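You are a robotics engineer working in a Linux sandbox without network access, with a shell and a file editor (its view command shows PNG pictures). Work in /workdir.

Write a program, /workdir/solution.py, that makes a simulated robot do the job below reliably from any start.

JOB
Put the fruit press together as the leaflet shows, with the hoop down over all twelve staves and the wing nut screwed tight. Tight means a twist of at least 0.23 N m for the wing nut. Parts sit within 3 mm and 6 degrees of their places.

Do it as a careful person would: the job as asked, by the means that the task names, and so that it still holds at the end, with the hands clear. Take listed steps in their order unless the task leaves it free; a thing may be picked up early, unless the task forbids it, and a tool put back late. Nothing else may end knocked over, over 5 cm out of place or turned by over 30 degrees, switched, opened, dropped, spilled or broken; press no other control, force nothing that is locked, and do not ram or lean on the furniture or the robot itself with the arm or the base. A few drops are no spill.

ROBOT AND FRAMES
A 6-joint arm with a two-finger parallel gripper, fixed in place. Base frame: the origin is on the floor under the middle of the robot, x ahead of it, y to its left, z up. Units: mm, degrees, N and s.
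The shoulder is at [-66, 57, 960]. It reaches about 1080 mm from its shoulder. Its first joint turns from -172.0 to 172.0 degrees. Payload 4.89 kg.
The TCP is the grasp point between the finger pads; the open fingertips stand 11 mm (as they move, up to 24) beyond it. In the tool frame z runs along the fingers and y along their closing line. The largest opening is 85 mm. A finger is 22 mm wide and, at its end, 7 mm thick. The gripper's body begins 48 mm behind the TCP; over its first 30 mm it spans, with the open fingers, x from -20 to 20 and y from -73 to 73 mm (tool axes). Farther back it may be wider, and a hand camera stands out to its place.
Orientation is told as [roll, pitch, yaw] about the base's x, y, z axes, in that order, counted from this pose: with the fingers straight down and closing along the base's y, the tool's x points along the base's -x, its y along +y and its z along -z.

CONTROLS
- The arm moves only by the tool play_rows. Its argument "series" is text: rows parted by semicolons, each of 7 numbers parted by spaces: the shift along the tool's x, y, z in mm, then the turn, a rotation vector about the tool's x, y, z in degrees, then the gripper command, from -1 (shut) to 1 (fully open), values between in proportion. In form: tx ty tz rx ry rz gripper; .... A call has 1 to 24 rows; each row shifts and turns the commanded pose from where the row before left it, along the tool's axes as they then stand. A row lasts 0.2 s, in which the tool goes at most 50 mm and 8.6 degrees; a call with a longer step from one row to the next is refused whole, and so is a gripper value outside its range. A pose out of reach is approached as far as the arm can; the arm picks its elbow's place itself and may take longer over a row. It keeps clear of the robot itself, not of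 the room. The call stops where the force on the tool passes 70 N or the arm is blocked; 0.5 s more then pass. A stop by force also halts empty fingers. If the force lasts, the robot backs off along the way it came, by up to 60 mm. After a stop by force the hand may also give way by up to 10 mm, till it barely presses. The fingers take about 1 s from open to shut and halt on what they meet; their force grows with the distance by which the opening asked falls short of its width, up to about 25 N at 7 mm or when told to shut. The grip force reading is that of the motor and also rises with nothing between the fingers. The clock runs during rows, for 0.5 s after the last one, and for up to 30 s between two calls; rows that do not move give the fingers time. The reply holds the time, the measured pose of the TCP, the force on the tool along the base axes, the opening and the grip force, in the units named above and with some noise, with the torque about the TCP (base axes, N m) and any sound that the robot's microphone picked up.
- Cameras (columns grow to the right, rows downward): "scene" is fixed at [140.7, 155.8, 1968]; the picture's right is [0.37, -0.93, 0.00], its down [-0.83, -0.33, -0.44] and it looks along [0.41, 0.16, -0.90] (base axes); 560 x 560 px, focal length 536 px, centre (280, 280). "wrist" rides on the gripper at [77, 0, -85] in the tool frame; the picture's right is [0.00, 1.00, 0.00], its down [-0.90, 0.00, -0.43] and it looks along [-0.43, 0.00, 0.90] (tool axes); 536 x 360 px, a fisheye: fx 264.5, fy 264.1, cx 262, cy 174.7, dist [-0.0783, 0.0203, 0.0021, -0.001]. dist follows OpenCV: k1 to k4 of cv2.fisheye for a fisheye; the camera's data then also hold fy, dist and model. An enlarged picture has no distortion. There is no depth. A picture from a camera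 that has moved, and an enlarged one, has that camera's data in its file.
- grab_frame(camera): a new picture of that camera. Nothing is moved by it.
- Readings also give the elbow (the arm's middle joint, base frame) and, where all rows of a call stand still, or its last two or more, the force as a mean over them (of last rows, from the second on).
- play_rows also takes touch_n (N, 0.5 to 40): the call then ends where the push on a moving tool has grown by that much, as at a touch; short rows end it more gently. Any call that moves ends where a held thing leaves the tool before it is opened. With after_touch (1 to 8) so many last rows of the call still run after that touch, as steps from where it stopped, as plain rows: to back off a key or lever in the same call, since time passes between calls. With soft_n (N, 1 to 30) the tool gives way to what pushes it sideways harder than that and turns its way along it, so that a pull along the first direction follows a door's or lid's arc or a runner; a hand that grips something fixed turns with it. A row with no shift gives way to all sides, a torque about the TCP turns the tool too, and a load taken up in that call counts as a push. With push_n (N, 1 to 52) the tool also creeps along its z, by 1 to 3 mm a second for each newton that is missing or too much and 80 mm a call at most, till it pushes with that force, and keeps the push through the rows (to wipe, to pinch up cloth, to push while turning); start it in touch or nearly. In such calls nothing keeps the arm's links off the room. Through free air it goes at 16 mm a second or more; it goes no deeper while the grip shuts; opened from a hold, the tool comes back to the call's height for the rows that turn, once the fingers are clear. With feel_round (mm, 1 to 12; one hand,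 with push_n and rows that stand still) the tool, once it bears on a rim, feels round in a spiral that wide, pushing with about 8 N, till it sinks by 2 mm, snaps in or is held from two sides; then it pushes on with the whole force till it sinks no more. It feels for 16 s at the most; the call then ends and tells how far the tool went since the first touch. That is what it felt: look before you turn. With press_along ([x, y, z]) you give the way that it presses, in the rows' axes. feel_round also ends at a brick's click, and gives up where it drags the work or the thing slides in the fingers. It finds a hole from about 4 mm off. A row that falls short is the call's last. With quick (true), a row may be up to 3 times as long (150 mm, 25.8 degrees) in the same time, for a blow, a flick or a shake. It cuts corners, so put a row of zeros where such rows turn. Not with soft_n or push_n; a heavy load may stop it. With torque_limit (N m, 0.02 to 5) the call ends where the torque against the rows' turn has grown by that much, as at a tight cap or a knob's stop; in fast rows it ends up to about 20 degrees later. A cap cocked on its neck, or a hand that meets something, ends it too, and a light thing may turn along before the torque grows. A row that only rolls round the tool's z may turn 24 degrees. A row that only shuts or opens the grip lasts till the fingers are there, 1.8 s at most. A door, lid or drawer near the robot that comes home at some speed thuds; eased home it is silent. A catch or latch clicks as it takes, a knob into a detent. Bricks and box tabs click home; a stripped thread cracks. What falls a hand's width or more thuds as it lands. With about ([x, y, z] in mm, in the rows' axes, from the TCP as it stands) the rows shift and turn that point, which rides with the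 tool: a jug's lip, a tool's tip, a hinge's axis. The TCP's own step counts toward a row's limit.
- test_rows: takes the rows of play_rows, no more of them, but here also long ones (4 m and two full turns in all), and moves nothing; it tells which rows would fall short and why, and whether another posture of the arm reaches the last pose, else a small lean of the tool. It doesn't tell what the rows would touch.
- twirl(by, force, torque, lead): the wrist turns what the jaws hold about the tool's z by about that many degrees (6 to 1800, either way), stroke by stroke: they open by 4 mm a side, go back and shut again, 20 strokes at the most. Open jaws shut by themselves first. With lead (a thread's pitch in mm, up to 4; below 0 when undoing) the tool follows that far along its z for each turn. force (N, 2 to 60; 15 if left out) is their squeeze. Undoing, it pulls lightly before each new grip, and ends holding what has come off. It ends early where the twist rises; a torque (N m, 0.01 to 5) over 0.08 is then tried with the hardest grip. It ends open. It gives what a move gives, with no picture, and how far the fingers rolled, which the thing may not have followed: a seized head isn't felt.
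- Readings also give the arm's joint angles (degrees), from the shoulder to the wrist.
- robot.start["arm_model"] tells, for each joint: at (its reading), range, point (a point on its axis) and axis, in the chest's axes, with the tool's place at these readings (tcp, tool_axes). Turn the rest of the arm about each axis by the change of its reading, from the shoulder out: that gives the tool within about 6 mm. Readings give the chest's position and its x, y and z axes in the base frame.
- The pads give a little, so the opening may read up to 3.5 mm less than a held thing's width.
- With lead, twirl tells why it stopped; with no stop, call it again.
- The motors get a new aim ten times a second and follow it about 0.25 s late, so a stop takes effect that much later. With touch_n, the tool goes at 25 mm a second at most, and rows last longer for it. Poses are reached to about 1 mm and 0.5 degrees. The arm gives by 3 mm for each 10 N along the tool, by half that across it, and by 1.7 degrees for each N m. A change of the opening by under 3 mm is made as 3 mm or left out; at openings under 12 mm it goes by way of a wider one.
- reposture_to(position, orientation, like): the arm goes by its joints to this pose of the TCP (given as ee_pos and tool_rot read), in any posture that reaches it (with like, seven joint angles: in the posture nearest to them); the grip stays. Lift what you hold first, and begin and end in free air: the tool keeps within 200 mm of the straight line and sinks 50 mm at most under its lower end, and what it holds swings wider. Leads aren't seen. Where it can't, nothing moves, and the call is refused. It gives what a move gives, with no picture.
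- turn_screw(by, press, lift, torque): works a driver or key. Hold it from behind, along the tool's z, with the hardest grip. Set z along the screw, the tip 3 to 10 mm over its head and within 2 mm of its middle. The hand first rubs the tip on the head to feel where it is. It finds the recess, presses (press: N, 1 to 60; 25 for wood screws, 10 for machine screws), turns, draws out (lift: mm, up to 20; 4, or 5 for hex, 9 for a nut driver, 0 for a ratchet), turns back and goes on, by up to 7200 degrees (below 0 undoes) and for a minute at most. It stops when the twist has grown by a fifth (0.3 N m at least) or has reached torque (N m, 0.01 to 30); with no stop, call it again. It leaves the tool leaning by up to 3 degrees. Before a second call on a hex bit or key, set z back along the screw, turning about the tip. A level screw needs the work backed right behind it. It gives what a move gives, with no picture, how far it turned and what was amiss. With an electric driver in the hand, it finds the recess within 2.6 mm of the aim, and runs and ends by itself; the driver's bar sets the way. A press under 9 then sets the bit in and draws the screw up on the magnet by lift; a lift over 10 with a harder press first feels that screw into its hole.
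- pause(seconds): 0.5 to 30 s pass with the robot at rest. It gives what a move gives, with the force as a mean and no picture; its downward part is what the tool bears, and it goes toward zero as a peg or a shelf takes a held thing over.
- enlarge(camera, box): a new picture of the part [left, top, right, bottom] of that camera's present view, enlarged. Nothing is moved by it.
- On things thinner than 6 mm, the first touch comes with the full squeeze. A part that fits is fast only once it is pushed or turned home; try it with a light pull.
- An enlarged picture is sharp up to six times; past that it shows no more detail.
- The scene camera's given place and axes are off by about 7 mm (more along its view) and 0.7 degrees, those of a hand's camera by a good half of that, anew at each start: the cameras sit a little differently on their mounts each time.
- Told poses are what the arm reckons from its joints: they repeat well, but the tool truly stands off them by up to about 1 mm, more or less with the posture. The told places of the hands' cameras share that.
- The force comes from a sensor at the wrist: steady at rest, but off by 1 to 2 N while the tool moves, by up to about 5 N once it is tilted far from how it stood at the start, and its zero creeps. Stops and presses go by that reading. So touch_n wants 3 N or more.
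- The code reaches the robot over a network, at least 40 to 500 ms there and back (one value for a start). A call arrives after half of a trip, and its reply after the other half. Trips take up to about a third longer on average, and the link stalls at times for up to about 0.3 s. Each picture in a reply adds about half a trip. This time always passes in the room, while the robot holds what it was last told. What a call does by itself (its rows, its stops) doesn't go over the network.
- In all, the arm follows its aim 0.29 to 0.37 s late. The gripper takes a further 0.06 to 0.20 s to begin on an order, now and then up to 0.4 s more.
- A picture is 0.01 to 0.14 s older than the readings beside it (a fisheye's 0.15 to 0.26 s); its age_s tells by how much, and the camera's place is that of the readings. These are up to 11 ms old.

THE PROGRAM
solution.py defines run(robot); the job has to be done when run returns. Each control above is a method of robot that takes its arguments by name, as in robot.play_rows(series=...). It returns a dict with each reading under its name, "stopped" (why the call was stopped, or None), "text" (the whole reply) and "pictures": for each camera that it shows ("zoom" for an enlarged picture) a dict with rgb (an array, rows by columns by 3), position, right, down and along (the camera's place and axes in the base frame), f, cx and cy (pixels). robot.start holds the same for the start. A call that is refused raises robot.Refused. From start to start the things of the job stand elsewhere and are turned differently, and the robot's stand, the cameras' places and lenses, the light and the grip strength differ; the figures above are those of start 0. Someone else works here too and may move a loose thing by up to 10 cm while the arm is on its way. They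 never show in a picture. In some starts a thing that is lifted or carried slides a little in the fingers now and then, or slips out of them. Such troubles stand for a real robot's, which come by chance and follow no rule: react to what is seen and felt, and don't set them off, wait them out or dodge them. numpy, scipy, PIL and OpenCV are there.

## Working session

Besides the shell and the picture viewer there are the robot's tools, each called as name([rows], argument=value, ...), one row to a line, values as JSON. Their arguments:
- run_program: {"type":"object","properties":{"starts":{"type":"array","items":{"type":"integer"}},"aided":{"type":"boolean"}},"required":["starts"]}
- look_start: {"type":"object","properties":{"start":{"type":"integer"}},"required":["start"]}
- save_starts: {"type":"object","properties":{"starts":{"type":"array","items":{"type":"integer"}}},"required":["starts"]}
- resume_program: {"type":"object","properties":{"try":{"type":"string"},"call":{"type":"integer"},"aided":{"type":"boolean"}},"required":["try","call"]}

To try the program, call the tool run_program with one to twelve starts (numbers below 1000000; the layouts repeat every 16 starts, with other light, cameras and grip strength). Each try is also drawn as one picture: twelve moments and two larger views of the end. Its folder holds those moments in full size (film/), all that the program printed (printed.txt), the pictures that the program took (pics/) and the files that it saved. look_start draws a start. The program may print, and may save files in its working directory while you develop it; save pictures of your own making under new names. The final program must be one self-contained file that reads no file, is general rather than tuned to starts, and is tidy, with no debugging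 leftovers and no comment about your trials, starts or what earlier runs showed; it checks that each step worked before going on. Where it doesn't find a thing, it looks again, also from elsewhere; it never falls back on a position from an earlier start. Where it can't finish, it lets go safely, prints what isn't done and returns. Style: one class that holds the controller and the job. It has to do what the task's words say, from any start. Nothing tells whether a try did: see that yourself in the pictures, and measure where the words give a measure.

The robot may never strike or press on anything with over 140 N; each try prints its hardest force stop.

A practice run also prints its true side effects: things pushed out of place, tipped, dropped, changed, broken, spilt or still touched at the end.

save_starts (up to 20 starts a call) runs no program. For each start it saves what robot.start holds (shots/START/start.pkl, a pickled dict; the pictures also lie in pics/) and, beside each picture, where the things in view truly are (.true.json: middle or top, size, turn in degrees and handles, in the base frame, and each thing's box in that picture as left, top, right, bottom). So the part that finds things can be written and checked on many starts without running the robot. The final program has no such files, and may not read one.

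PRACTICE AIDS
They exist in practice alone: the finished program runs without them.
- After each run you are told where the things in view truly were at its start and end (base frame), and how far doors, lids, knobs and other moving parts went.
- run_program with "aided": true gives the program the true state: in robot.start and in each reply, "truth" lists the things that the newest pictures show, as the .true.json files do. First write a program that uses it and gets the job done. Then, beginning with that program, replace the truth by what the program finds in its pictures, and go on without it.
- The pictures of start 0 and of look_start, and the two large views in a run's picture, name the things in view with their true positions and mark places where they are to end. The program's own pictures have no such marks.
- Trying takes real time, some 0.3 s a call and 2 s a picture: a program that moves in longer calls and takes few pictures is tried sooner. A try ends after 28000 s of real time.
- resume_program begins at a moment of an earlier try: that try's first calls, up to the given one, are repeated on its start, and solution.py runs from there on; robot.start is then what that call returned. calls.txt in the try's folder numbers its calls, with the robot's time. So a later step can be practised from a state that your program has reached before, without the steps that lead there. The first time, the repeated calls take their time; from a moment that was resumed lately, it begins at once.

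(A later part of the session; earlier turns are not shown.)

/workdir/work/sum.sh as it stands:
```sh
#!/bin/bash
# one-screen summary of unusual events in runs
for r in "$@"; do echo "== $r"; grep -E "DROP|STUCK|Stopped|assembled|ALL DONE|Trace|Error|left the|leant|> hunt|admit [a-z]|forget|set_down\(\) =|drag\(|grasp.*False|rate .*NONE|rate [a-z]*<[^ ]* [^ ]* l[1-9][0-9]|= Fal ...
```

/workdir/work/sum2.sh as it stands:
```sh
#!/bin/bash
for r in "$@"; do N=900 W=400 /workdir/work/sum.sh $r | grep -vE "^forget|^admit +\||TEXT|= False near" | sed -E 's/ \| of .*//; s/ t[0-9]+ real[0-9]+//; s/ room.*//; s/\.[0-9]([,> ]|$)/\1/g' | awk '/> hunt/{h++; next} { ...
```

run_program(starts=[514,515,524,525,526,527,528,529,530,531,532,533])

```text
start 514: the program ran to its end; ended at 1450 s after 633 calls; force stops 0; side effects: none; picture: runs/046_start514/film.png
truly, at the start (base frame, mm): fruit press pan middle [505.0, 350.0, 1008.0], turned -90.0 degrees; beech stave middle [415.0, 712.0, 962.0], turned -90.0 degrees; beech stave middle [415.0, 655.0, 962.0], turned -90.0 degrees; beech stave middle [415.0, 598.0, 962.0], turned -90.0 degrees; beech stave middle [475.0, 712.0, 962.0], turned -90.0 degrees; beech stave middle [475.0, 655.0, 962.0], turned -90.0 degrees; beech stave middle [475.0, 598.0, 962.0], turned -90.0 degrees; beech stave middle [535.0, 712.0, 962.0], turned -90.0 degrees; beech stave middle [535.0, 655.0, 962.0], turned -90.0 degrees; beech stave middle [535.0, 598.0, 962.0], turned -90.0 degrees; beech stave middle [595.0, 712.0, 962.0], turned -90.0 degrees; beech stave middle [595.0, 655.0, 962.0], turned -90.0 degrees; beech stave middle [595.0, 598.0, 962.0], turned -90.0 degrees; strainer disc middle [390.0,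 145.0, 919.0], turned 28.0 degrees; pressing ram middle [375.0, -8.0, 955.0], turned 76.0 degrees; basket hoop middle [573.0, 29.0, 924.0], turned -90.0 degrees
truly, at the end (base frame, mm): fruit press pan middle [506.0, 350.0, 1008.0], turned -90.0 degrees; beech stave middle [549.0, 404.0, 994.0], turned 150.0 degrees; beech stave middle [570.0, 319.0, 994.0], turned -120.0 degrees; beech stave middle [517.0, 288.0, 994.0], turned 180.0 degrees; beech stave middle [464.0, 381.0, 994.0], turned -120.0 degrees; beech stave middle [571.0, 380.0, 994.0], turned 120.0 degrees; beech stave middle [548.0, 296.0, 994.0], turned -151.0 degrees; beech stave middle [463.0, 319.0, 994.0], turned 120.0 degrees; beech stave middle [486.0, 404.0, 994.0], turned -150.0 degrees; beech stave middle [579.0, 350.0, 994.0], turned -91.0 degrees; beech stave middle [486.0, 296.0, 994.0], turned 149.0 degrees; beech stave middle [455.0, 350.0, 994.0], turned -90.0 degrees; beech stave middle [517.0, 412.0, 994.0], turned -179.0 degrees; strainer disc middle [518.0, 351.0, 951.0], turned 97.0 degrees; pressing ram middle [517.0, 350.0, 990.0], turned 101.0 degrees; basket hoop middle [517.0, 351.0, 1048.0], turned -77.0 degrees
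The press is assembled and its wing nut is tight.
END real 2016.6893281936646 sim 1450.0 calls 633 pics 122 min j1 -48.2

start 515: the program ran to its end; ended at 184 s after 871 calls; force stops 0; side effects: none; picture: runs/046_start515/film.png
truly, at the start (base frame, mm): fruit press pan middle [455.0, 350.0, 1008.0], turned -90.0 degrees; beech stave middle [365.0, 712.0, 962.0], turned -90.0 degrees; beech stave middle [365.0, 655.0, 962.0], turned -90.0 degrees; beech stave middle [365.0, 598.0, 962.0], turned -90.0 degrees; beech stave middle [425.0, 712.0, 962.0], turned -90.0 degrees; beech stave middle [425.0, 655.0, 962.0], turned -90.0 degrees; beech stave middle [425.0, 598.0, 962.0], turned -90.0 degrees; beech stave middle [485.0, 712.0, 962.0], turned -90.0 degrees; beech stave middle [485.0, 655.0, 962.0], turned -90.0 degrees; beech stave middle [485.0, 598.0, 962.0], turned -90.0 degrees; beech stave middle [545.0, 712.0, 962.0], turned -90.0 degrees; beech stave middle [545.0, 655.0, 962.0], turned -90.0 degrees; beech stave middle [545.0, 598.0, 962.0], turned -90.0 degrees; strainer disc middle [343.0, 162.0, 919.0], turned -157.0 degrees; pressing ram middle [338.0, -25.0, 955.0], turned -19.0 degrees; basket hoop middle [523.0, 29.0, 924.0], turned -90.0 degrees
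truly, at the end (base frame, mm): fruit press pan middle [455.0, 350.0, 1008.0], turned -90.0 degrees; beech stave middle [365.0, 712.0, 962.0], turned -90.0 degrees; beech stave middle [365.0, 655.0, 962.0], turned -90.0 degrees; beech stave middle [365.0, 598.0, 962.0], turned -90.0 degrees; beech stave middle [425.0, 712.0, 962.0], turned -90.0 degrees; beech stave middle [425.0, 655.0, 962.0], turned -90.0 degrees; beech stave middle [425.0, 598.0, 962.0], turned -90.0 degrees; beech stave middle [485.0, 712.0, 962.0], turned -90.0 degrees; beech stave middle [485.0, 655.0, 962.0], turned -90.0 degrees; beech stave middle [485.0, 598.0, 962.0], turned -90.0 degrees; beech stave middle [545.0, 712.0, 962.0], turned -90.0 degrees; beech stave middle [545.0, 655.0, 962.0], turned -90.0 degrees; beech stave middle [545.0, 598.0, 962.0], turned -90.0 degrees; strainer disc middle [344.0, 162.0, 919.0], turned -157.0 degrees; pressing ram middle [338.0, -25.0, 955.0], turned -19.0 degrees; basket hoop middle [523.0, 29.0, 924.0], turned -90.0 degrees
Stopped: the strainer cannot be set down. Not done: strainer disc, ram, stave 1, stave 2, stave 3, stave 4, stave 5, stave 6, stave 7, stave 8, stave 9, stave 10, stave 11, stave 12, hoop, block 1, block 2, block 3, washer, wing nut, tightening the wing nut.
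END real 667.1699244976044 sim 184.4 calls 871 pics 15 min j1 -29.5

start 524: the program ran to its end; ended at 1248 s after 657 calls; force stops 0; side effects: none; picture: runs/046_start524/film.png
truly, at the start (base frame, mm): fruit press pan middle [520.0, 257.0, 1008.0], turned -93.0 degrees; beech stave middle [465.0, 612.0, 962.0], turned -90.0 degrees; beech stave middle [465.0, 555.0, 962.0], turned -90.0 degrees; beech stave middle [465.0, 498.0, 962.0], turned -90.0 degrees; beech stave middle [525.0, 612.0, 962.0], turned -90.0 degrees; beech stave middle [525.0, 555.0, 962.0], turned -90.0 degrees; beech stave middle [525.0, 498.0, 962.0], turned -90.0 degrees; beech stave middle [585.0, 612.0, 962.0], turned -90.0 degrees; beech stave middle [585.0, 555.0, 962.0], turned -90.0 degrees; beech stave middle [585.0, 498.0, 962.0], turned -90.0 degrees; beech stave middle [645.0, 612.0, 962.0], turned -90.0 degrees; beech stave middle [645.0, 555.0, 962.0], turned -90.0 degrees; beech stave middle [645.0, 498.0, 962.0], turned -90.0 degrees; strainer disc middle [422.0, 52.0, 919.0], turned -19.0 degrees; pressing ram middle [440.0, -128.0, 955.0], turned -13.0 degrees; basket hoop middle [623.0, -71.0, 924.0], turned -90.0 degrees
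truly, at the end (base frame, mm): fruit press pan middle [520.0, 257.0, 1008.0], turned -92.0 degrees; beech stave middle [564.0, 309.0, 994.0], turned 148.0 degrees; beech stave middle [583.0, 223.0, 994.0], turned -122.0 degrees; beech stave middle [528.0, 194.0, 994.0], turned 179.0 degrees; beech stave middle [502.0, 311.0, 994.0], turned -153.0 degrees; beech stave middle [559.0, 201.0, 994.0], turned -152.0 degrees; beech stave middle [469.0, 259.0, 994.0], turned -93.0 degrees; beech stave middle [533.0, 318.0, 994.0], turned 178.0 degrees; beech stave middle [593.0, 253.0, 994.0], turned -93.0 degrees; beech stave middle [497.0, 204.0, 994.0], turned 147.0 degrees; beech stave middle [475.0, 228.0, 994.0], turned 118.0 degrees; beech stave middle [478.0, 289.0, 994.0], turned -122.0 degrees; strainer disc middle [531.0, 256.0, 951.0], turned -25.0 degrees; pressing ram middle [530.0, 257.0, 990.0], turned 28.0 degrees; basket hoop middle [531.0, 256.0, 1048.0], turned -62.0 degrees; round pressing block middle [532.0, 256.0, 1062.0], turned -64.0 degrees
The press is assembled and its wing nut is tight.
END real 1866.959839105606 sim 1248.5 calls 657 pics 131 min j1 -49.3

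start 525: the program ran to its end; ended at 1302 s after 613 calls; force stops 0; side effects: none; picture: runs/046_start525/film.png
truly, at the start (base frame, mm): fruit press pan middle [374.0, 210.0, 1008.0], turned -86.0 degrees; beech stave middle [315.0, 562.0, 962.0], turned -90.0 degrees; beech stave middle [315.0, 505.0, 962.0], turned -90.0 degrees; beech stave middle [315.0, 448.0, 962.0], turned -90.0 degrees; beech stave middle [375.0, 562.0, 962.0], turned -90.0 degrees; beech stave middle [375.0, 505.0, 962.0], turned -90.0 degrees; beech stave middle [375.0, 448.0, 962.0], turned -90.0 degrees; beech stave middle [435.0, 562.0, 962.0], turned -90.0 degrees; beech stave middle [435.0, 505.0, 962.0], turned -90.0 degrees; beech stave middle [435.0, 448.0, 962.0], turned -90.0 degrees; beech stave middle [495.0, 562.0, 962.0], turned -90.0 degrees; beech stave middle [495.0, 505.0, 962.0], turned -90.0 degrees; beech stave middle [495.0, 448.0, 962.0], turned -90.0 degrees; strainer disc middle [297.0, 11.0, 919.0], turned 18.0 degrees; pressing ram middle [290.0, -142.0, 955.0], turned -135.0 degrees; basket hoop middle [473.0, -121.0, 924.0], turned -90.0 degrees
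truly, at the end (base frame, mm): fruit press pan middle [374.0, 210.0, 1008.0], turned -86.0 degrees; beech stave middle [412.0, 267.0, 994.0], turned 155.0 degrees; beech stave middle [441.0, 184.0, 994.0], turned -116.0 degrees; beech stave middle [389.0, 149.0, 994.0], turned -175.0 degrees; beech stave middle [329.0, 238.0, 994.0], turned -116.0 degrees; beech stave middle [436.0, 246.0, 994.0], turned 124.0 degrees; beech stave middle [420.0, 160.0, 994.0], turned -145.0 degrees; beech stave middle [334.0, 176.0, 994.0], turned 124.0 degrees; beech stave middle [350.0, 262.0, 994.0], turned -146.0 degrees; beech stave middle [447.0, 215.0, 994.0], turned -86.0 degrees; beech stave middle [358.0, 155.0, 994.0], turned 154.0 degrees; beech stave middle [323.0, 206.0, 994.0], turned -86.0 degrees; beech stave middle [381.0, 273.0, 994.0], turned -176.0 degrees; strainer disc middle [386.0, 211.0, 951.0], turned -138.0 degrees; pressing ram middle [385.0, 210.0, 990.0], turned -25.0 degrees; basket hoop middle [385.0, 211.0, 1048.0], turned -58.0 degrees
The press is assembled and its wing nut is tight.
END real 1974.6135656833649 sim 1301.8 calls 613 pics 116 min j1 -39.5

start 526: the program ran to its end; ended at 1462 s after 609 calls; force stops 0; side effects: none; picture: runs/046_start526/film.png
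truly, at the start (base frame, mm): fruit press pan middle [498.0, 187.0, 1008.0], turned -97.0 degrees; beech stave middle [402.0, 551.0, 962.0], turned -89.0 degrees; beech stave middle [403.0, 494.0, 962.0], turned -89.0 degrees; beech stave middle [404.0, 437.0, 962.0], turned -89.0 degrees; beech stave middle [462.0, 552.0, 962.0], turned -89.0 degrees; beech stave middle [463.0, 495.0, 962.0], turned -89.0 degrees; beech stave middle [464.0, 438.0, 962.0], turned -89.0 degrees; beech stave middle [522.0, 554.0, 962.0], turned -89.0 degrees; beech stave middle [523.0, 497.0, 962.0], turned -89.0 degrees; beech stave middle [524.0, 440.0, 962.0], turned -89.0 degrees; beech stave middle [582.0, 555.0, 962.0], turned -89.0 degrees; beech stave middle [583.0, 498.0, 962.0], turned -89.0 degrees; beech stave middle [584.0, 441.0, 962.0], turned -89.0 degrees; strainer disc middle [398.0, -25.0, 919.0], turned -145.0 degrees; pressing ram middle [429.0, -204.0, 955.0], turned -174.0 degrees; basket hoop middle [574.0, -129.0, 924.0], turned -89.0 degrees
truly, at the end (base frame, mm): fruit press pan middle [498.0, 187.0, 1008.0], turned -97.0 degrees; beech stave middle [546.0, 234.0, 994.0], turned 142.0 degrees; beech stave middle [558.0, 148.0, 994.0], turned -128.0 degrees; beech stave middle [501.0, 124.0, 994.0], turned 173.0 degrees; beech stave middle [485.0, 242.0, 994.0], turned -157.0 degrees; beech stave middle [570.0, 177.0, 994.0], turned -97.0 degrees; beech stave middle [533.0, 128.0, 994.0], turned -158.0 degrees; beech stave middle [447.0, 193.0, 994.0], turned -97.0 degrees; beech stave middle [517.0, 247.0, 994.0], turned 172.0 degrees; beech stave middle [566.0, 209.0, 994.0], turned 113.0 degrees; beech stave middle [471.0, 136.0, 994.0], turned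 143.0 degrees; beech stave middle [451.0, 161.0, 994.0], turned 113.0 degrees; beech stave middle [459.0, 223.0, 994.0], turned -127.0 degrees; strainer disc middle [509.0, 185.0, 951.0], turned -169.0 degrees; pressing ram middle [508.0, 185.0, 990.0], turned -137.0 degrees; basket hoop middle [508.0, 187.0, 1048.0], turned -66.0 degrees
The press is assembled and its wing nut is tight.
END real 1996.6086564064026 sim 1461.3 calls 609 pics 116 min j1 -63.2

start 527: the program ran to its end; ended at 1322 s after 630 calls; force stops 0; side effects: none; picture: runs/046_start527/film.png
truly, at the start (base frame, mm): fruit press pan middle [464.0, 215.0, 1008.0], turned -90.0 degrees; beech stave middle [358.0, 557.0, 962.0], turned -89.0 degrees; beech stave middle [359.0, 500.0, 962.0], turned -89.0 degrees; beech stave middle [360.0, 443.0, 962.0], turned -89.0 degrees; beech stave middle [418.0, 558.0, 962.0], turned -89.0 degrees; beech stave middle [419.0, 501.0, 962.0], turned -89.0 degrees; beech stave middle [420.0, 444.0, 962.0], turned -89.0 degrees; beech stave middle [478.0, 559.0, 962.0], turned -89.0 degrees; beech stave middle [479.0, 502.0, 962.0], turned -89.0 degrees; beech stave middle [480.0, 445.0, 962.0], turned -89.0 degrees; beech stave middle [538.0, 560.0, 962.0], turned -89.0 degrees; beech stave middle [539.0, 503.0, 962.0], turned -89.0 degrees; beech stave middle [540.0, 446.0, 962.0], turned -89.0 degrees; strainer disc middle [368.0, -12.0, 919.0], turned -89.0 degrees; pressing ram middle [337.0, -178.0, 955.0], turned -112.0 degrees; basket hoop middle [525.0, -124.0, 924.0], turned -89.0 degrees
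truly, at the end (base frame, mm): fruit press pan middle [464.0, 214.0, 1008.0], turned -89.0 degrees; beech stave middle [504.0, 268.0, 994.0], turned 151.0 degrees; beech stave middle [529.0, 184.0, 994.0], turned -119.0 degrees; beech stave middle [476.0, 152.0, 994.0], turned -180.0 degrees; beech stave middle [420.0, 244.0, 994.0], turned -119.0 degrees; beech stave middle [528.0, 246.0, 994.0], turned 121.0 degrees; beech stave middle [506.0, 160.0, 994.0], turned -149.0 degrees; beech stave middle [422.0, 182.0, 994.0], turned 121.0 degrees; beech stave middle [473.0, 276.0, 994.0], turned -179.0 degrees; beech stave middle [536.0, 215.0, 994.0], turned -89.0 degrees; beech stave middle [444.0, 159.0, 994.0], turned 151.0 degrees; beech stave middle [413.0, 212.0, 994.0], turned -90.0 degrees; beech stave middle [443.0, 267.0, 994.0], turned -149.0 degrees; strainer disc middle [476.0, 214.0, 951.0], turned -6.0 degrees; pressing ram middle [475.0, 213.0, 990.0], turned -30.0 degrees; basket hoop middle [474.0, 214.0, 1048.0], turned -59.0 degrees
The press is assembled and its wing nut is tight.
END real 2066.2892117500305 sim 1322.0 calls 630 pics 121 min j1 -54.9

start 528: the program ran to its end; ended at 1430 s after 623 calls; force stops 0; side effects: none; picture: runs/046_start528/film.png
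truly, at the start (base frame, mm): fruit press pan middle [609.0, 256.0, 1008.0], turned -96.0 degrees; beech stave middle [515.0, 612.0, 962.0], turned -90.0 degrees; beech stave middle [515.0, 555.0, 962.0], turned -90.0 degrees; beech stave middle [515.0, 498.0, 962.0], turned -90.0 degrees; beech stave middle [575.0, 612.0, 962.0], turned -90.0 degrees; beech stave middle [575.0, 555.0, 962.0], turned -90.0 degrees; beech stave middle [575.0, 498.0, 962.0], turned -90.0 degrees; beech stave middle [635.0, 612.0, 962.0], turned -90.0 degrees; beech stave middle [635.0, 555.0, 962.0], turned -90.0 degrees; beech stave middle [635.0, 498.0, 962.0], turned -90.0 degrees; beech stave middle [695.0, 612.0, 962.0], turned -90.0 degrees; beech stave middle [695.0, 555.0, 962.0], turned -90.0 degrees; beech stave middle [695.0, 498.0, 962.0], turned -90.0 degrees; strainer disc middle [478.0, 55.0, 919.0], turned -85.0 degrees; pressing ram middle [517.0, -93.0, 955.0], turned -90.0 degrees; basket hoop middle [673.0, -71.0, 924.0], turned -90.0 degrees
truly, at the end (base frame, mm): fruit press pan middle [609.0, 255.0, 1008.0], turned -95.0 degrees; beech stave middle [655.0, 305.0, 994.0], turned 145.0 degrees; beech stave middle [671.0, 219.0, 994.0], turned -125.0 degrees; beech stave middle [614.0, 192.0, 994.0], turned 175.0 degrees; beech stave middle [594.0, 310.0, 994.0], turned -155.0 degrees; beech stave middle [682.0, 249.0, 994.0], turned -95.0 degrees; beech stave middle [646.0, 198.0, 994.0], turned -155.0 degrees; beech stave middle [558.0, 260.0, 994.0], turned -95.0 degrees; beech stave middle [626.0, 316.0, 994.0], turned 175.0 degrees; beech stave middle [584.0, 204.0, 994.0], turned 145.0 degrees; beech stave middle [564.0, 228.0, 994.0], turned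 115.0 degrees; beech stave middle [569.0, 290.0, 994.0], turned -125.0 degrees; strainer disc middle [621.0, 255.0, 951.0], turned -31.0 degrees; pressing ram middle [620.0, 254.0, 990.0], turned -49.0 degrees; basket hoop middle [621.0, 254.0, 1048.0], turned -66.0 degrees; round pressing block middle [621.0, 254.0, 1080.0], turned -68.0 degrees
The press is assembled and its wing nut is tight.
END real 2150.13445186615 sim 1429.7 calls 623 pics 117 min j1 -33.2

start 529: the program ran to its end; ended at 4464 s after 1464 calls; force stops 0; side effects: none; picture: runs/046_start529/film.png
truly, at the start (base frame, mm): fruit press pan middle [570.0, 238.0, 1008.0], turned -93.0 degrees; beech stave middle [515.0, 612.0, 962.0], turned -90.0 degrees; beech stave middle [515.0, 555.0, 962.0], turned -90.0 degrees; beech stave middle [515.0, 498.0, 962.0], turned -90.0 degrees; beech stave middle [575.0, 612.0, 962.0], turned -90.0 degrees; beech stave middle [575.0, 555.0, 962.0], turned -90.0 degrees; beech stave middle [575.0, 498.0, 962.0], turned -90.0 degrees; beech stave middle [635.0, 612.0, 962.0], turned -90.0 degrees; beech stave middle [635.0, 555.0, 962.0], turned -90.0 degrees; beech stave middle [635.0, 498.0, 962.0], turned -90.0 degrees; beech stave middle [695.0, 612.0, 962.0], turned -90.0 degrees; beech stave middle [695.0, 555.0, 962.0], turned -90.0 degrees; beech stave middle [695.0, 498.0, 962.0], turned -90.0 degrees; strainer disc middle [517.0, 43.0, 919.0], turned -90.0 degrees; pressing ram middle [526.0, -102.0, 955.0], turned 77.0 degrees; basket hoop middle [673.0, -71.0, 924.0], turned -90.0 degrees
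truly, at the end (base frame, mm): fruit press pan middle [637.0, 281.0, 1008.0], turned -90.0 degrees; beech stave middle [679.0, 335.0, 994.0], turned 150.0 degrees; beech stave middle [701.0, 250.0, 994.0], turned -121.0 degrees; beech stave middle [647.0, 219.0, 994.0], turned 0.0 degrees; beech stave middle [617.0, 335.0, 994.0], turned -151.0 degrees; beech stave middle [709.0, 281.0, 994.0], turned -90.0 degrees; beech stave middle [678.0, 228.0, 994.0], turned -151.0 degrees; beech stave middle [586.0, 282.0, 994.0], turned -91.0 degrees; beech stave middle [648.0, 343.0, 994.0], turned 180.0 degrees; beech stave middle [702.0, 312.0, 994.0], turned 120.0 degrees; beech stave middle [616.0, 228.0, 994.0], turned 150.0 degrees; beech stave middle [593.0, 251.0, 994.0], turned 120.0 degrees; beech stave middle [594.0, 312.0, 994.0], turned -121.0 degrees; pressing ram middle [647.0, 282.0, 990.0], turned 111.0 degrees; basket hoop middle [649.0, 281.0, 1048.0], turned -61.0 degrees; round pressing block middle [647.0, 281.0, 1062.0], turned -75.0 degrees
Stopped: no nut was found. Not done: wing nut, tightening the wing nut.
END real 5677.398325443268 sim 4463.5 calls 1464 pics 380 min j1 -51.7

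start 530: the program ran to its end; ended at 1332 s after 631 calls; force stops 0; side effects: none; picture: runs/046_start530/film.png
truly, at the start (base frame, mm): fruit press pan middle [505.0, 350.0, 1008.0], turned -90.0 degrees; beech stave middle [415.0, 712.0, 962.0], turned -90.0 degrees; beech stave middle [415.0, 655.0, 962.0], turned -90.0 degrees; beech stave middle [415.0, 598.0, 962.0], turned -90.0 degrees; beech stave middle [475.0, 712.0, 962.0], turned -90.0 degrees; beech stave middle [475.0, 655.0, 962.0], turned -90.0 degrees; beech stave middle [475.0, 598.0, 962.0], turned -90.0 degrees; beech stave middle [535.0, 712.0, 962.0], turned -90.0 degrees; beech stave middle [535.0, 655.0, 962.0], turned -90.0 degrees; beech stave middle [535.0, 598.0, 962.0], turned -90.0 degrees; beech stave middle [595.0, 712.0, 962.0], turned -90.0 degrees; beech stave middle [595.0, 655.0, 962.0], turned -90.0 degrees; beech stave middle [595.0, 598.0, 962.0], turned -90.0 degrees; strainer disc middle [390.0, 145.0, 919.0], turned 28.0 degrees; pressing ram middle [375.0, -8.0, 955.0], turned 76.0 degrees; basket hoop middle [573.0, 29.0, 924.0], turned -90.0 degrees
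truly, at the end (base frame, mm): fruit press pan middle [505.0, 350.0, 1008.0], turned -90.0 degrees; beech stave middle [547.0, 404.0, 994.0], turned 150.0 degrees; beech stave middle [569.0, 319.0, 994.0], turned -120.0 degrees; beech stave middle [515.0, 288.0, 994.0], turned -180.0 degrees; beech stave middle [462.0, 381.0, 994.0], turned -120.0 degrees; beech stave middle [569.0, 381.0, 994.0], turned 119.0 degrees; beech stave middle [547.0, 296.0, 994.0], turned -150.0 degrees; beech stave middle [462.0, 319.0, 994.0], turned 120.0 degrees; beech stave middle [485.0, 404.0, 994.0], turned -150.0 degrees; beech stave middle [578.0, 350.0, 994.0], turned -90.0 degrees; beech stave middle [484.0, 296.0, 994.0], turned 150.0 degrees; beech stave middle [454.0, 350.0, 994.0], turned -90.0 degrees; beech stave middle [516.0, 412.0, 994.0], turned -180.0 degrees; strainer disc middle [516.0, 351.0, 951.0], turned 98.0 degrees; pressing ram middle [517.0, 349.0, 990.0], turned 105.0 degrees; basket hoop middle [517.0, 350.0, 1048.0], turned -76.0 degrees
The press is assembled and its wing nut is tight.
END real 1938.3495285511017 sim 1331.5 calls 631 pics 125 min j1 -48.1

start 531: the program ran to its end; ended at 1346 s after 610 calls; force stops 0; side effects: none; picture: runs/046_start531/film.png
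truly, at the start (base frame, mm): fruit press pan middle [455.0, 350.0, 1008.0], turned -90.0 degrees; beech stave middle [365.0, 712.0, 962.0], turned -90.0 degrees; beech stave middle [365.0, 655.0, 962.0], turned -90.0 degrees; beech stave middle [365.0, 598.0, 962.0], turned -90.0 degrees; beech stave middle [425.0, 712.0, 962.0], turned -90.0 degrees; beech stave middle [425.0, 655.0, 962.0], turned -90.0 degrees; beech stave middle [425.0, 598.0, 962.0], turned -90.0 degrees; beech stave middle [485.0, 712.0, 962.0], turned -90.0 degrees; beech stave middle [485.0, 655.0, 962.0], turned -90.0 degrees; beech stave middle [485.0, 598.0, 962.0], turned -90.0 degrees; beech stave middle [545.0, 712.0, 962.0], turned -90.0 degrees; beech stave middle [545.0, 655.0, 962.0], turned -90.0 degrees; beech stave middle [545.0, 598.0, 962.0], turned -90.0 degrees; strainer disc middle [343.0, 162.0, 919.0], turned -157.0 degrees; pressing ram middle [338.0, -25.0, 955.0], turned -19.0 degrees; basket hoop middle [523.0, 29.0, 924.0], turned -90.0 degrees
truly, at the end (base frame, mm): fruit press pan middle [455.0, 351.0, 1008.0], turned -91.0 degrees; beech stave middle [466.0, 413.0, 994.0], turned 179.0 degrees; beech stave middle [519.0, 319.0, 994.0], turned -121.0 degrees; beech stave middle [465.0, 289.0, 994.0], turned 179.0 degrees; beech stave middle [412.0, 382.0, 994.0], turned -121.0 degrees; beech stave middle [519.0, 381.0, 994.0], turned 119.0 degrees; beech stave middle [496.0, 297.0, 994.0], turned -151.0 degrees; beech stave middle [412.0, 320.0, 994.0], turned 119.0 degrees; beech stave middle [435.0, 404.0, 994.0], turned -151.0 degrees; beech stave middle [528.0, 350.0, 994.0], turned -91.0 degrees; beech stave middle [434.0, 298.0, 994.0], turned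 149.0 degrees; beech stave middle [404.0, 351.0, 994.0], turned -90.0 degrees; beech stave middle [497.0, 404.0, 994.0], turned 149.0 degrees; strainer disc middle [466.0, 350.0, 951.0], turned -83.0 degrees; pressing ram middle [467.0, 350.0, 990.0], turned 10.0 degrees; basket hoop middle [466.0, 352.0, 1048.0], turned -75.0 degrees
The press is assembled and its wing nut is tight.
END real 1981.1700329780579 sim 1345.9 calls 610 pics 116 min j1 -70.6

start 532: the program ran to its end; ended at 1328 s after 666 calls; force stops 0; side effects: none; picture: runs/046_start532/film.png
truly, at the start (base frame, mm): fruit press pan middle [494.0, 303.0, 1008.0], turned -87.0 degrees; beech stave middle [415.0, 662.0, 962.0], turned -90.0 degrees; beech stave middle [415.0, 605.0, 962.0], turned -90.0 degrees; beech stave middle [415.0, 548.0, 962.0], turned -90.0 degrees; beech stave middle [475.0, 662.0, 962.0], turned -90.0 degrees; beech stave middle [475.0, 605.0, 962.0], turned -90.0 degrees; beech stave middle [475.0, 548.0, 962.0], turned -90.0 degrees; beech stave middle [535.0, 662.0, 962.0], turned -90.0 degrees; beech stave middle [535.0, 605.0, 962.0], turned -90.0 degrees; beech stave middle [535.0, 548.0, 962.0], turned -90.0 degrees; beech stave middle [595.0, 662.0, 962.0], turned -90.0 degrees; beech stave middle [595.0, 605.0, 962.0], turned -90.0 degrees; beech stave middle [595.0, 548.0, 962.0], turned -90.0 degrees; strainer disc middle [400.0, 111.0, 919.0], turned -161.0 degrees; pressing ram middle [384.0, -47.0, 955.0], turned -141.0 degrees; basket hoop middle [573.0, -21.0, 924.0], turned -90.0 degrees
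truly, at the end (base frame, mm): fruit press pan middle [494.0, 302.0, 1008.0], turned -87.0 degrees; beech stave middle [533.0, 358.0, 994.0], turned 153.0 degrees; beech stave middle [560.0, 275.0, 994.0], turned -117.0 degrees; beech stave middle [508.0, 241.0, 994.0], turned -177.0 degrees; beech stave middle [450.0, 331.0, 994.0], turned -118.0 degrees; beech stave middle [539.0, 251.0, 994.0], turned -147.0 degrees; beech stave middle [453.0, 269.0, 994.0], turned 123.0 degrees; beech stave middle [471.0, 355.0, 994.0], turned -147.0 degrees; beech stave middle [567.0, 306.0, 994.0], turned -87.0 degrees; beech stave middle [476.0, 248.0, 994.0], turned 152.0 degrees; beech stave middle [443.0, 300.0, 994.0], turned -87.0 degrees; beech stave middle [502.0, 365.0, 994.0], turned -177.0 degrees; strainer disc middle [505.0, 303.0, 951.0], turned -95.0 degrees; pressing ram middle [505.0, 302.0, 990.0], turned -127.0 degrees; basket hoop middle [505.0, 304.0, 1048.0], turned -58.0 degrees; round pressing block middle [504.0, 302.0, 1062.0], turned -105.0 degrees
The press is assembled and its wing nut is tight.
END real 1993.2706170082092 sim 1328.1 calls 666 pics 131 min j1 -55.0

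start 533: the program ran to its end; ended at 1317 s after 601 calls; force stops 0; side effects: none; picture: runs/046_start533/film.png
truly, at the start (base frame, mm): fruit press pan middle [395.0, 246.0, 1008.0], turned -92.0 degrees; beech stave middle [311.0, 609.0, 962.0], turned -90.0 degrees; beech stave middle [312.0, 552.0, 962.0], turned -90.0 degrees; beech stave middle [312.0, 495.0, 962.0], turned -89.0 degrees; beech stave middle [371.0, 609.0, 962.0], turned -90.0 degrees; beech stave middle [372.0, 552.0, 962.0], turned -89.0 degrees; beech stave middle [372.0, 495.0, 962.0], turned -89.0 degrees; beech stave middle [431.0, 610.0, 962.0], turned -89.0 degrees; beech stave middle [432.0, 553.0, 962.0], turned -89.0 degrees; beech stave middle [432.0, 496.0, 962.0], turned -89.0 degrees; beech stave middle [491.0, 610.0, 962.0], turned -89.0 degrees; beech stave middle [492.0, 553.0, 962.0], turned -89.0 degrees; beech stave middle [492.0, 496.0, 962.0], turned -89.0 degrees; strainer disc middle [318.0, 40.0, 919.0], turned -89.0 degrees; pressing ram middle [296.0, -147.0, 955.0], turned 116.0 degrees; basket hoop middle [475.0, -73.0, 924.0], turned -89.0 degrees
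truly, at the end (base frame, mm): fruit press pan middle [395.0, 246.0, 1008.0], turned -92.0 degrees; beech stave middle [407.0, 307.0, 994.0], turned 178.0 degrees; beech stave middle [458.0, 213.0, 994.0], turned -122.0 degrees; beech stave middle [403.0, 184.0, 994.0], turned 178.0 degrees; beech stave middle [353.0, 278.0, 994.0], turned -122.0 degrees; beech stave middle [460.0, 274.0, 994.0], turned 118.0 degrees; beech stave middle [435.0, 190.0, 994.0], turned -152.0 degrees; beech stave middle [351.0, 217.0, 994.0], turned 118.0 degrees; beech stave middle [376.0, 300.0, 994.0], turned -153.0 degrees; beech stave middle [467.0, 243.0, 994.0], turned -92.0 degrees; beech stave middle [372.0, 193.0, 994.0], turned 148.0 degrees; beech stave middle [343.0, 248.0, 994.0], turned -91.0 degrees; beech stave middle [438.0, 298.0, 994.0], turned 148.0 degrees; strainer disc middle [405.0, 246.0, 951.0], turned -9.0 degrees; pressing ram middle [406.0, 245.0, 990.0], turned -127.0 degrees; basket hoop middle [407.0, 247.0, 1048.0], turned -61.0 degrees
The press is assembled and its wing nut is tight.
END real 1956.172750711441 sim 1316.8 calls 601 pics 116 min j1 -39.1
```

```bash
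cd /workdir; cut -c1-220 runs/046_start515/trace.txt | head -70
```

```text
  #3 spot_pan(view0,[500.2 249.8 899.9],220) = [0.47,<467.3,352.0,895.6 y-0.5 l0.0>]
    #6 spot_pan(view1,[467.3 352.  895.6],110) = [0.65,<467.4,350.0,894.1 y-0.5 l0.0>]
    #9 spot_pan(view2,[467.4 350.  894.1],110) = [0.49,<468.3,352.2,896.4 y-0.1 l0.0>]
    #12 spot_pan(view3,[468.3 352.2 896.4],110) = [0.50,<468.1,353.2,895.7 y-0.3 l0.0>]
    #15 spot_pan(view4,[468.1 353.2 895.7],110) = [0.61,<465.5,352.2,892.6 y-0.4 l0.0>]
    #18 spot_pan(view5,[465.5 352.2 892.6],110) = [0.52,<463.7,353.2,895.5 y-0.1 l0.0>]
  #18 calibrate(<467.3,352.0,895.6 y-0.5 l0.0>) = True  pan<465.3,350.4,898.9 y-180.0 l0.0> mount[1.33, -2.03, -5.22, -0.25, -0.29, -0.49]
#18 find_pan() = None
    admit stave<484.3,712.2,908.8 y89.1 l0.0>s0.56 stave<424.2,655.5,908.8 y90.2 l0.0>s0.54 stave<484.2,655.5,909.1 y89.0 l0.0>s0.54 stave<364.4,598.8,909.0 y89.2 l0.0>s0.53 stave<484.3,598.7,908.8 y89.9 l0.0>s0.53 stave
#39 find_rack([view6,view7,view8,view9,view10,view11,..]) = <454.2,655.9,908.9 y0.1 l0.0>
  admit washer<308.8,691.5,909.0 y-0.0 l0.0>s0.66 block<479.5,525.7,909.3 y-0.0 l0.0>s0.61 hoop<522.7,29.4,908.3 y-0.0 l0.0>s0.55 block<476.7,167.4,908.6 y-0.0 l0.0>s0.55 nut<558.9,505.9,908.8 y99.1 l0.0>s0.53 block<545.
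#39 t51 real445 > fit_in(strainer disc)
      #42 track_pan(view13) = True  pan<466.0,351.1,899.0 y-179.7 l0.0> s[0.48]
    #42 review(strainer<342.6,162.6,909.3 y-0.0 l0.0>s0.46) = view13
    #42 rate strainer<342.6,162.6,909.3 y-0.0 l0.0>s0.46 n12 cost 8 w24 o44 <335.2,170.1,940.4 y-45.0 l40.0> room 23.1 0.6s
    #44 trued [0.9 1.  0.6] [-0.1 -0.2  0.2] -> [ 0.5 -0.2 -0.1]
    remeasure strainer <342.6,162.6,909.3 y-0.0 l0.0> -> <342.6,162.7,909.0 y-0.0 l0.0> = True near 0.54 view14
    #50 grasp(strainer<342.6,162.7,909.0 y-0.0 l0.0>s0.46,ns) = True w22.4
  #50 pick(strainer disc,[ns,ns,ns,ns,ns,ns,..]) = None
      SHORT would fall short: row 1 (row 1: the arm would meet the robot's body; short by 80.0 mm and 0.0 degrees; another
      SHORT would fall short: row 1 (row 1: the arm would meet the robot's body; short by 80.0 mm and 0.0 degrees; another
      SHORT would fall short: row 1 (row 1: the arm would meet the robot's body; short by 80.0 mm and 0.0 degrees; another
      SHORT would fall short: row 1 (row 1: the arm would meet the robot's body; short by 80.0 mm and 0.0 degrees; another
      SHORT would fall short: row 1 (row 1: the arm would meet the robot's body; short by 80.0 mm and 0.0 degrees; another
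      SHORT would fall short: row 1 (row 1: the arm would meet the robot's body; short by 80.0 mm and 0.0 degrees; another
      SHORT would fall short: row 1 (row 1: the arm would meet the robot's body; short by 80.0 mm and 0.0 degrees; another
      SHORT would fall short: row 1 (row 1: the arm would meet the robot's body; short by 80.0 mm and 0.0 degrees; another
      SHORT would fall short: row 1 (row 1: the arm would meet the robot's body; short by 80.0 mm and 0.0 degrees; another
      SHORT would fall short: row 1 (row 1: the arm would meet the robot's body; short by 80.0 mm and 0.0 degrees; another
      SHORT would fall short: row 1 (row 1: the arm would meet the robot's body; short by 80.0 mm and 0.0 degrees; another
      SHORT would fall short: row 1 (row 1: the arm would meet the robot's body; short by 80.0 mm and 0.0 degrees; another
      SHORT would fall short: row 1 (row 1: the arm would meet the robot's body; short by 80.0 mm and 0.0 degrees; another
      SHORT would fall short: row 1 (row 1: the arm would meet the robot's body; short by 80.0 mm and 0.0 degrees; another
      SHORT would fall short: row 1 (row 1: the arm would meet the robot's body; short by 80.0 mm and 0.0 degrees; another
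      SHORT would fall short: row 1 (row 1: the arm would meet the robot's body; short by 80.0 mm and 0.0 degrees; another
      SHORT would fall short: row 1 (row 1: the arm would meet the robot's body; short by 80.0 mm and 0.0 degrees; another
      SHORT would fall short: row 1 (row 1: the arm would meet the robot's body; short by 80.0 mm and 0.0 degrees; another
      SHORT would fall short: row 1 (row 1: the arm would meet the robot's body; short by 80.0 mm and 0.0 degrees; another
      SHORT would fall short: row 1 (row 1: the arm would meet the robot's body; short by 80.0 mm and 0.0 degrees; another
      SHORT would fall short: row 1 (row 1: the arm would meet the robot's body; short by 80.0 mm and 0.0 degrees; another
      SHORT would fall short: row 1 (row 1: the arm would meet the robot's body; short by 80.0 mm and 0.0 degrees; another
      SHORT would fall short: row 1 (row 1: the arm would meet the robot's body; short by 80.0 mm and 0.0 degrees; another
      SHORT would fall short: row 1 (row 1: the arm would meet the robot's body; short by 80.0 mm and 0.0 degrees; another
      SHORT would fall short: row 1 (row 1: the arm would meet the robot's body; short by 80.0 mm and 0.0 degrees; another
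      SHORT would fall short: row 1 (row 1: the arm would meet the robot's body; short by 80.0 mm and 0.0 degrees; another
      SHORT would fall short: row 1 (row 1: the arm would meet the robot's body; short by 80.0 mm and 0.0 degrees; another
      SHORT would fall short: row 1 (row 1: the arm would meet the robot's body; short by 80.0 mm and 0.0 degrees; another
      SHORT would fall short: row 1 (row 1: the arm would meet the robot's body; short by 80.0 mm and 0.0 degrees; another
      SHORT would fall short: row 1 (row 1: the arm would meet the robot's body; short by 80.0 mm and 0.0 degrees; another
      SHORT would fall short: row 1 (row 1: the arm would meet the robot's body; short by 80.0 mm and 0.0 degrees; another
      SHORT would fall short: row 1 (row 1: the arm would meet the robot's body; short by 80.0 mm and 0.0 degrees; another
      SHORT would fall short: row 1 (row 1: the arm would meet the robot's body; short by 80.0 mm and 0.0 degrees; another
      SHORT would fall short: row 1 (row 1: the arm would meet the robot's body; short by 80.0 mm and 0.0 degrees; another
      SHORT would fall short: row 1 (row 1: the arm would meet the robot's body; short by 80.0 mm and 0.0 degrees; another
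      SHORT would fall short: row 1 (row 1: the arm would meet the robot's body; short by 80.0 mm and 0.0 degrees; another
      SHORT would fall short: row 1 (row 1: the arm would meet the robot's body; short by 80.0 mm and 0.0 degrees; another
      SHORT would fall short: row 1 (row 1: the arm would meet the robot's body; short by 80.0 mm and 0.0 degrees; another
      SHORT would fall short: row 1 (row 1: the arm would meet the robot's body; short by 80.0 mm and 0.0 degrees; another
      SHORT would fall short: row 1 (row 1: the arm would meet the robot's body; short by 80.0 mm and 0.0 degrees; another
      SHORT would fall short: row 1 (row 1: the arm would meet the robot's body; short by 80.0 mm and 0.0 degrees; another
      SHORT would fall short: row 1 (row 1: the arm would meet the robot's body; short by 80.0 mm and 0.0 degrees; another
      SHORT would fall short: row 1 (row 1: the arm would meet the robot's body; short by 80.0 mm and 0.0 degrees; another
      SHORT would fall short: row 1 (row 1: the arm would meet the robot's body; short by 80.0 mm and 0.0 degrees; another
      SHORT would fall short: row 1 (row 1: the arm would meet the robot's body; short by 80.0 mm and 0.0 degrees; another
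      SHORT would fall short: row 1 (row 1: the arm would meet the robot's body; short by 80.0 mm and 0.0 degrees; another
      SHORT would fall short: row 1 (row 1: the arm would meet the robot's body; short by 80.0 mm and 0.0 degrees; another
      SHORT would fall short: row 1 (row 1: the arm would meet the robot's body; short by 80.0 mm and 0.0 degrees; another
      SHORT would fall short: row 1 (row 1: the arm would meet the robot's body; short by 80.0 mm and 0.0 degrees; another
      SHORT would fall short: row 1 (row 1: the arm would meet the robot's body; short by 80.0 mm and 0.0 degrees; another
      SHORT would fall short: row 1 (row 1: the arm would meet the robot's body; short by 80.0 mm and 0.0 degrees; another
```

```bash
cd /workdir; N=60 W=200 work/sum2.sh 046_start529 | cut -c1-200
```

```text
== 046_start529
#98 play_rows stopped=stopped in row 10: the held thing left the tool; the commanded pose is now the measured one {'heard': 'thud, thud'}
#109 locate(stave 1) = None
(1 hunts) admit stave<537,368,904 y-126 l90>s0.62
#121 rate stave<537,368,904 y-126 l90>s0.62 n36 cost 132 w26 o33 <533,364,927 y55 l45>
#136 set_down() = None
(1 hunts) admit stave<605,10,913 y-12 l89>s0.68
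#153 rate stave<605,10,913 y-12 l89>s0.68 n16 cost 2 w26 o40 <538,8,935 y2 l14>
#167 set_down() = None
#558 play_rows stopped=stopped in row 6: the held thing left the tool; the commanded pose is now the measured one {'heard': 'thud'}
#569 locate(washer) = None
(1 hunts) admit washer<429,402,899 y-0 l0>s0.68
#606 rate nut<767,514,902 y1 l14>s0.47 n3 cost 50 w28 o44 <765,514,934 y1 l10>
#615 play_rows stopped=stopped in row 5: the held thing left the tool; the commanded pose is now the measured one {'heard': 'thud'}
#626 locate(wing nut) = None
(1 hunts) admit nut<764,503,904 y-3 l25>s0.57
#638 rate nut<764,503,904 y-3 l25>s0.57 n1 cost 1390 w28 o44 <768,499,935 y21 l9>
#644 grasp(nut<764,504,904 y-4 l24>s0.57,ns) = False w44
(1 hunts) admit nut<764,503,904 y175 l25>s0.59
#657 rate nut<764,503,904 y175 l25>s0.59 n1 cost 1481 w28 o44 <768,499,935 y20 l9>
#663 grasp(nut<764,503,904 y175 l24>s0.59,ns) = False w44
(1 hunts) admit nut<765,503,903 y175 l22>s0.57
#679 rate nut<764,503,904 y176 l26>s0.57 n1 cost 1300 w28 o44 <769,500,935 y22 l8>
#685 grasp(nut<764,504,904 y175 l25>s0.57,ns) = False w44
(1 hunts) admit nut<763,503,904 y-4 l25>s0.58
#699 rate nut<763,503,904 y-4 l25>s0.58 n1 cost 1684 w28 o44 <768,499,936 y21 l10>
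#705 grasp(nut<764,503,904 y-4 l24>s0.58,ns) = False w44
(1 hunts) admit nut<764,503,904 y-3 l25>s0.58
#722 rate nut<764,503,904 y-3 l26>s0.58 n1 cost 1501 w28 o44 <769,500,936 y21 l8>
#728 grasp(nut<764,503,905 y-4 l25>s0.58,ns) = False w44
(1 hunts) admit nut<764,503,903 y173 l23>s0.50
#745 rate nut<764,503,904 y176 l25>s0.50 n1 cost 1601 w28 o44 <769,500,935 y21 l8>
#751 grasp(nut<764,504,904 y175 l25>s0.50,ns) = False w44
(1 hunts) admit nut<764,503,904 y175 l25>s0.58
#769 rate nut<763,502,905 y176 l26>s0.58 n1 cost 1700 w28 o44 <768,499,936 y22 l8>
#775 grasp(nut<763,503,905 y175 l25>s0.58,ns) = False w44
(23 hunts) admit nut<524,306,906 y40 l18>s0.33
#1091 rate nut<524,306,906 y40 l18>s0.33 n16 cost 1077 w28 o44 <513,312,934 y11 l27>
(25 hunts) #1450 refind_pan() = view375
(1 hunts) Stopped: no nut was found. Not done: wing nut, tightening the wing nut.
END real 5677.398325443268 sim 4463 calls 1464 pics 380 min j1 -51
```

```bash
cd /workdir; grep -v SHORT runs/046_start515/trace.txt | tail -22 | cut -c1-200; grep SHORT runs/046_start515/trace.txt | cut -c1-100 | sort | uniq -c; sed -n 44,54p runs/046_start515/calls.txt | cut -c1-400; grep -n "^#606\|#606" runs/046_start529/trace.txt | head -3; awk '/#60[3-9] |#61[0-9] |#62[0-9] |#63[0-9] |#64[0-5] /' runs/046_start529/trace.txt | cut -c1-230
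```

```text
    #428 bring(strainer disc) = None
      #491 travel = None
    #491 bring(strainer disc) = None
      #554 travel = None
    #554 bring(strainer disc) = None
      #617 travel = None
    #617 bring(strainer disc) = None
      #680 travel = None
    #680 bring(strainer disc) = None
      #743 travel = None
    #743 bring(strainer disc) = None
  #743 place(strainer disc) = False
  #743 t103 real635 > set_down()
    #805 travel = None
Stopped: the strainer cannot be set down. Not done: strainer disc, ram, stave 1, stave 2, stave 3, stave 4, stave 5, stave 6, stave 7, stave 8, stave 9, stave 10, stave 11, stave 12, hoop, block 1, bl
  #805 t103 real647 > set_down()
    #867 travel = None
  #868 t180 play{'touch_n': 5} n5 ok=False <335.6,170.7,939.9 y-44.9 l40.3> err[ 0.5  0.6 41. ][0.1 0.3 0. ] F[0.6 1.4 1. ] M[-0.13 0.08 -0.12] w22.0
      REACH ["out of reach, approached as far as the arm can: row 2 (row 2: the arm would meet the robot's body; short by 15.0 mm and 0.0 degrees)"]
  #871 t184 play{} n9 ok=False <335.4,170.7,1014.5 y-44.9 l40.3> err[  -0.2    0.  -176.8][0. 0. 0.] F[ 1.5  1.8 -0.9] M[-0.23 0.16 -0.20] w34.0
#871 withdraw() = None
END real 667.1699244976044 sim 184.4 calls 871 pics 15 min j1 -29.5
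    807       SHORT would fall short: row 1 (row 1: the arm would meet the robot's body; short by 80.0 mm an
      8       SHORT would fall short: row 1, 2 (row 1: the arm would meet the robot's body; short by 80.0 mm
      2       SHORT would fall short: row 1, 2, 3 (row 1: the arm would meet the robot's body; short by 80.0
44 93.4 s play_rows
45 94.7 s play_rows
46 94.8 s enlarge
47 96.3 s play_rows
48 98.8 s play_rows
49 100.8 s play_rows
50 103.3 s play_rows
51 103.8 s test_rows
52 103.8 s test_rows
53 103.9 s test_rows
54 104.0 s test_rows
384:    #606 review(nut<767.8,514.1,902.4 y1.3 l14.6>s0.47) = view133
385:    #606 rate nut<767.8,514.1,902.4 y1.3 l14.6>s0.47 n3 cost 50 w28 o44 <765.6,514.9,934.2 y1.3 l10.6> room 2.3 0.1s
    #603 track_pan(view132) = True  pan<578.7,241.1,899.3 y177.5 l0.0> s[0.82]
  #603 locate(washer) = washer<578.3,241.5,1087.6 y177.5 l0.0>s0.76 s0.76 rel<0.4,-0.4,-0.7 y0.0 l0.0>
#603 fit_in(washer) = <578.3,241.5,1087.6 y177.5 l0.0>
#603 t1342 real1622 > fit_in(wing nut)
    #606 review(nut<767.8,514.1,902.4 y1.3 l14.6>s0.47) = view133
    #606 rate nut<767.8,514.1,902.4 y1.3 l14.6>s0.47 n3 cost 50 w28 o44 <765.6,514.9,934.2 y1.3 l10.6> room 2.3 0.1s
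    #613 grasp(nut<768.9,514.9,900.9 y0.6 l13.4>s0.47,ns) = True w28.1
  #613 pick(wing nut,[ns,ns,ns,ns,ns,ns,..]) = None
      #615 play_rows stopped=stopped in row 5: the held thing left the tool; the commanded pose is now the measured one {'heard': 'thud'}
    #617 t1370 play{} n16 ok=True <557.4,231.1,1200.7 y24.9 l2.1> err[0.1 0.1 0.3][ 0.1  0.1 -0. ] F[-0.6 -0.2 -0.3] M[0.03 -0.08 0.03] w44.3
    #618 t1372 play{} n3 ok=True <557.4,231.1,1200.7 y24.9 l2.1> err[0.1 0.1 0.3][-0.   0.1 -0. ] F[-0.5 -0.5 -0.2] M[0.08 -0.07 0.04] w84.8
    #619 track_pan(view135) = True  pan<578.6,240.9,899.2 y177.4 l0.0> s[0.84]
    #621 t1379 play{} n16 ok=True <580.4,217.7,1200.8 y94.9 l1.9> err[-0.3  0.4  0.4][ 0.1 -0.1 -0. ] F[-0.3 -0.1 -0.4] M[0.01 -0.02 0.01] w84.8
    #622 track_pan(view136) = True  pan<578.8,241.1,899.3 y177.4 l0.0> s[0.74]
    #625 t1388 play{} n25 ok=True <562.0,258.0,1201.1 y-45.1 l2.2> err[0.  0.2 0.7][ 0.2  0.2 -0. ] F[-0.3 -0.6 -0.2] M[0.07 -0.04 0.02] w84.8
    #626 track_pan(view137) = True  pan<578.8,240.9,899.2 y177.3 l0.0> s[0.82]
  #626 locate(wing nut) = None
  #626 t1388 real1658 > hunt([ 732.9  490.5 1156.7])
  #638 hunt([ 732.9  490.5 1156.7]) = None
    #638 rate nut<764.1,503.6,904.3 y-3.6 l25.5>s0.57 n1 cost 1390 w28 o44 <768.8,499.9,935.7 y21.9 l9.5> room -15.1 0.2s
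      #643 t1446 play{'touch_n': 5} n4 ok=False <770.9,495.0,968.2 y21.1 l9.7> err[ 2.3 -5.  32.4][ 0.  -0.1  0.2] F[-0.6 -0.5 -0.8] M[0.09 -0.09 0.02] w44.8
    #644 grasp(nut<764.4,504.0,904.4 y-4.8 l24.6>s0.57,ns) = False w44.8
    #644 t1448 real1730 > hunt([771.1 503.9 918.9])
```

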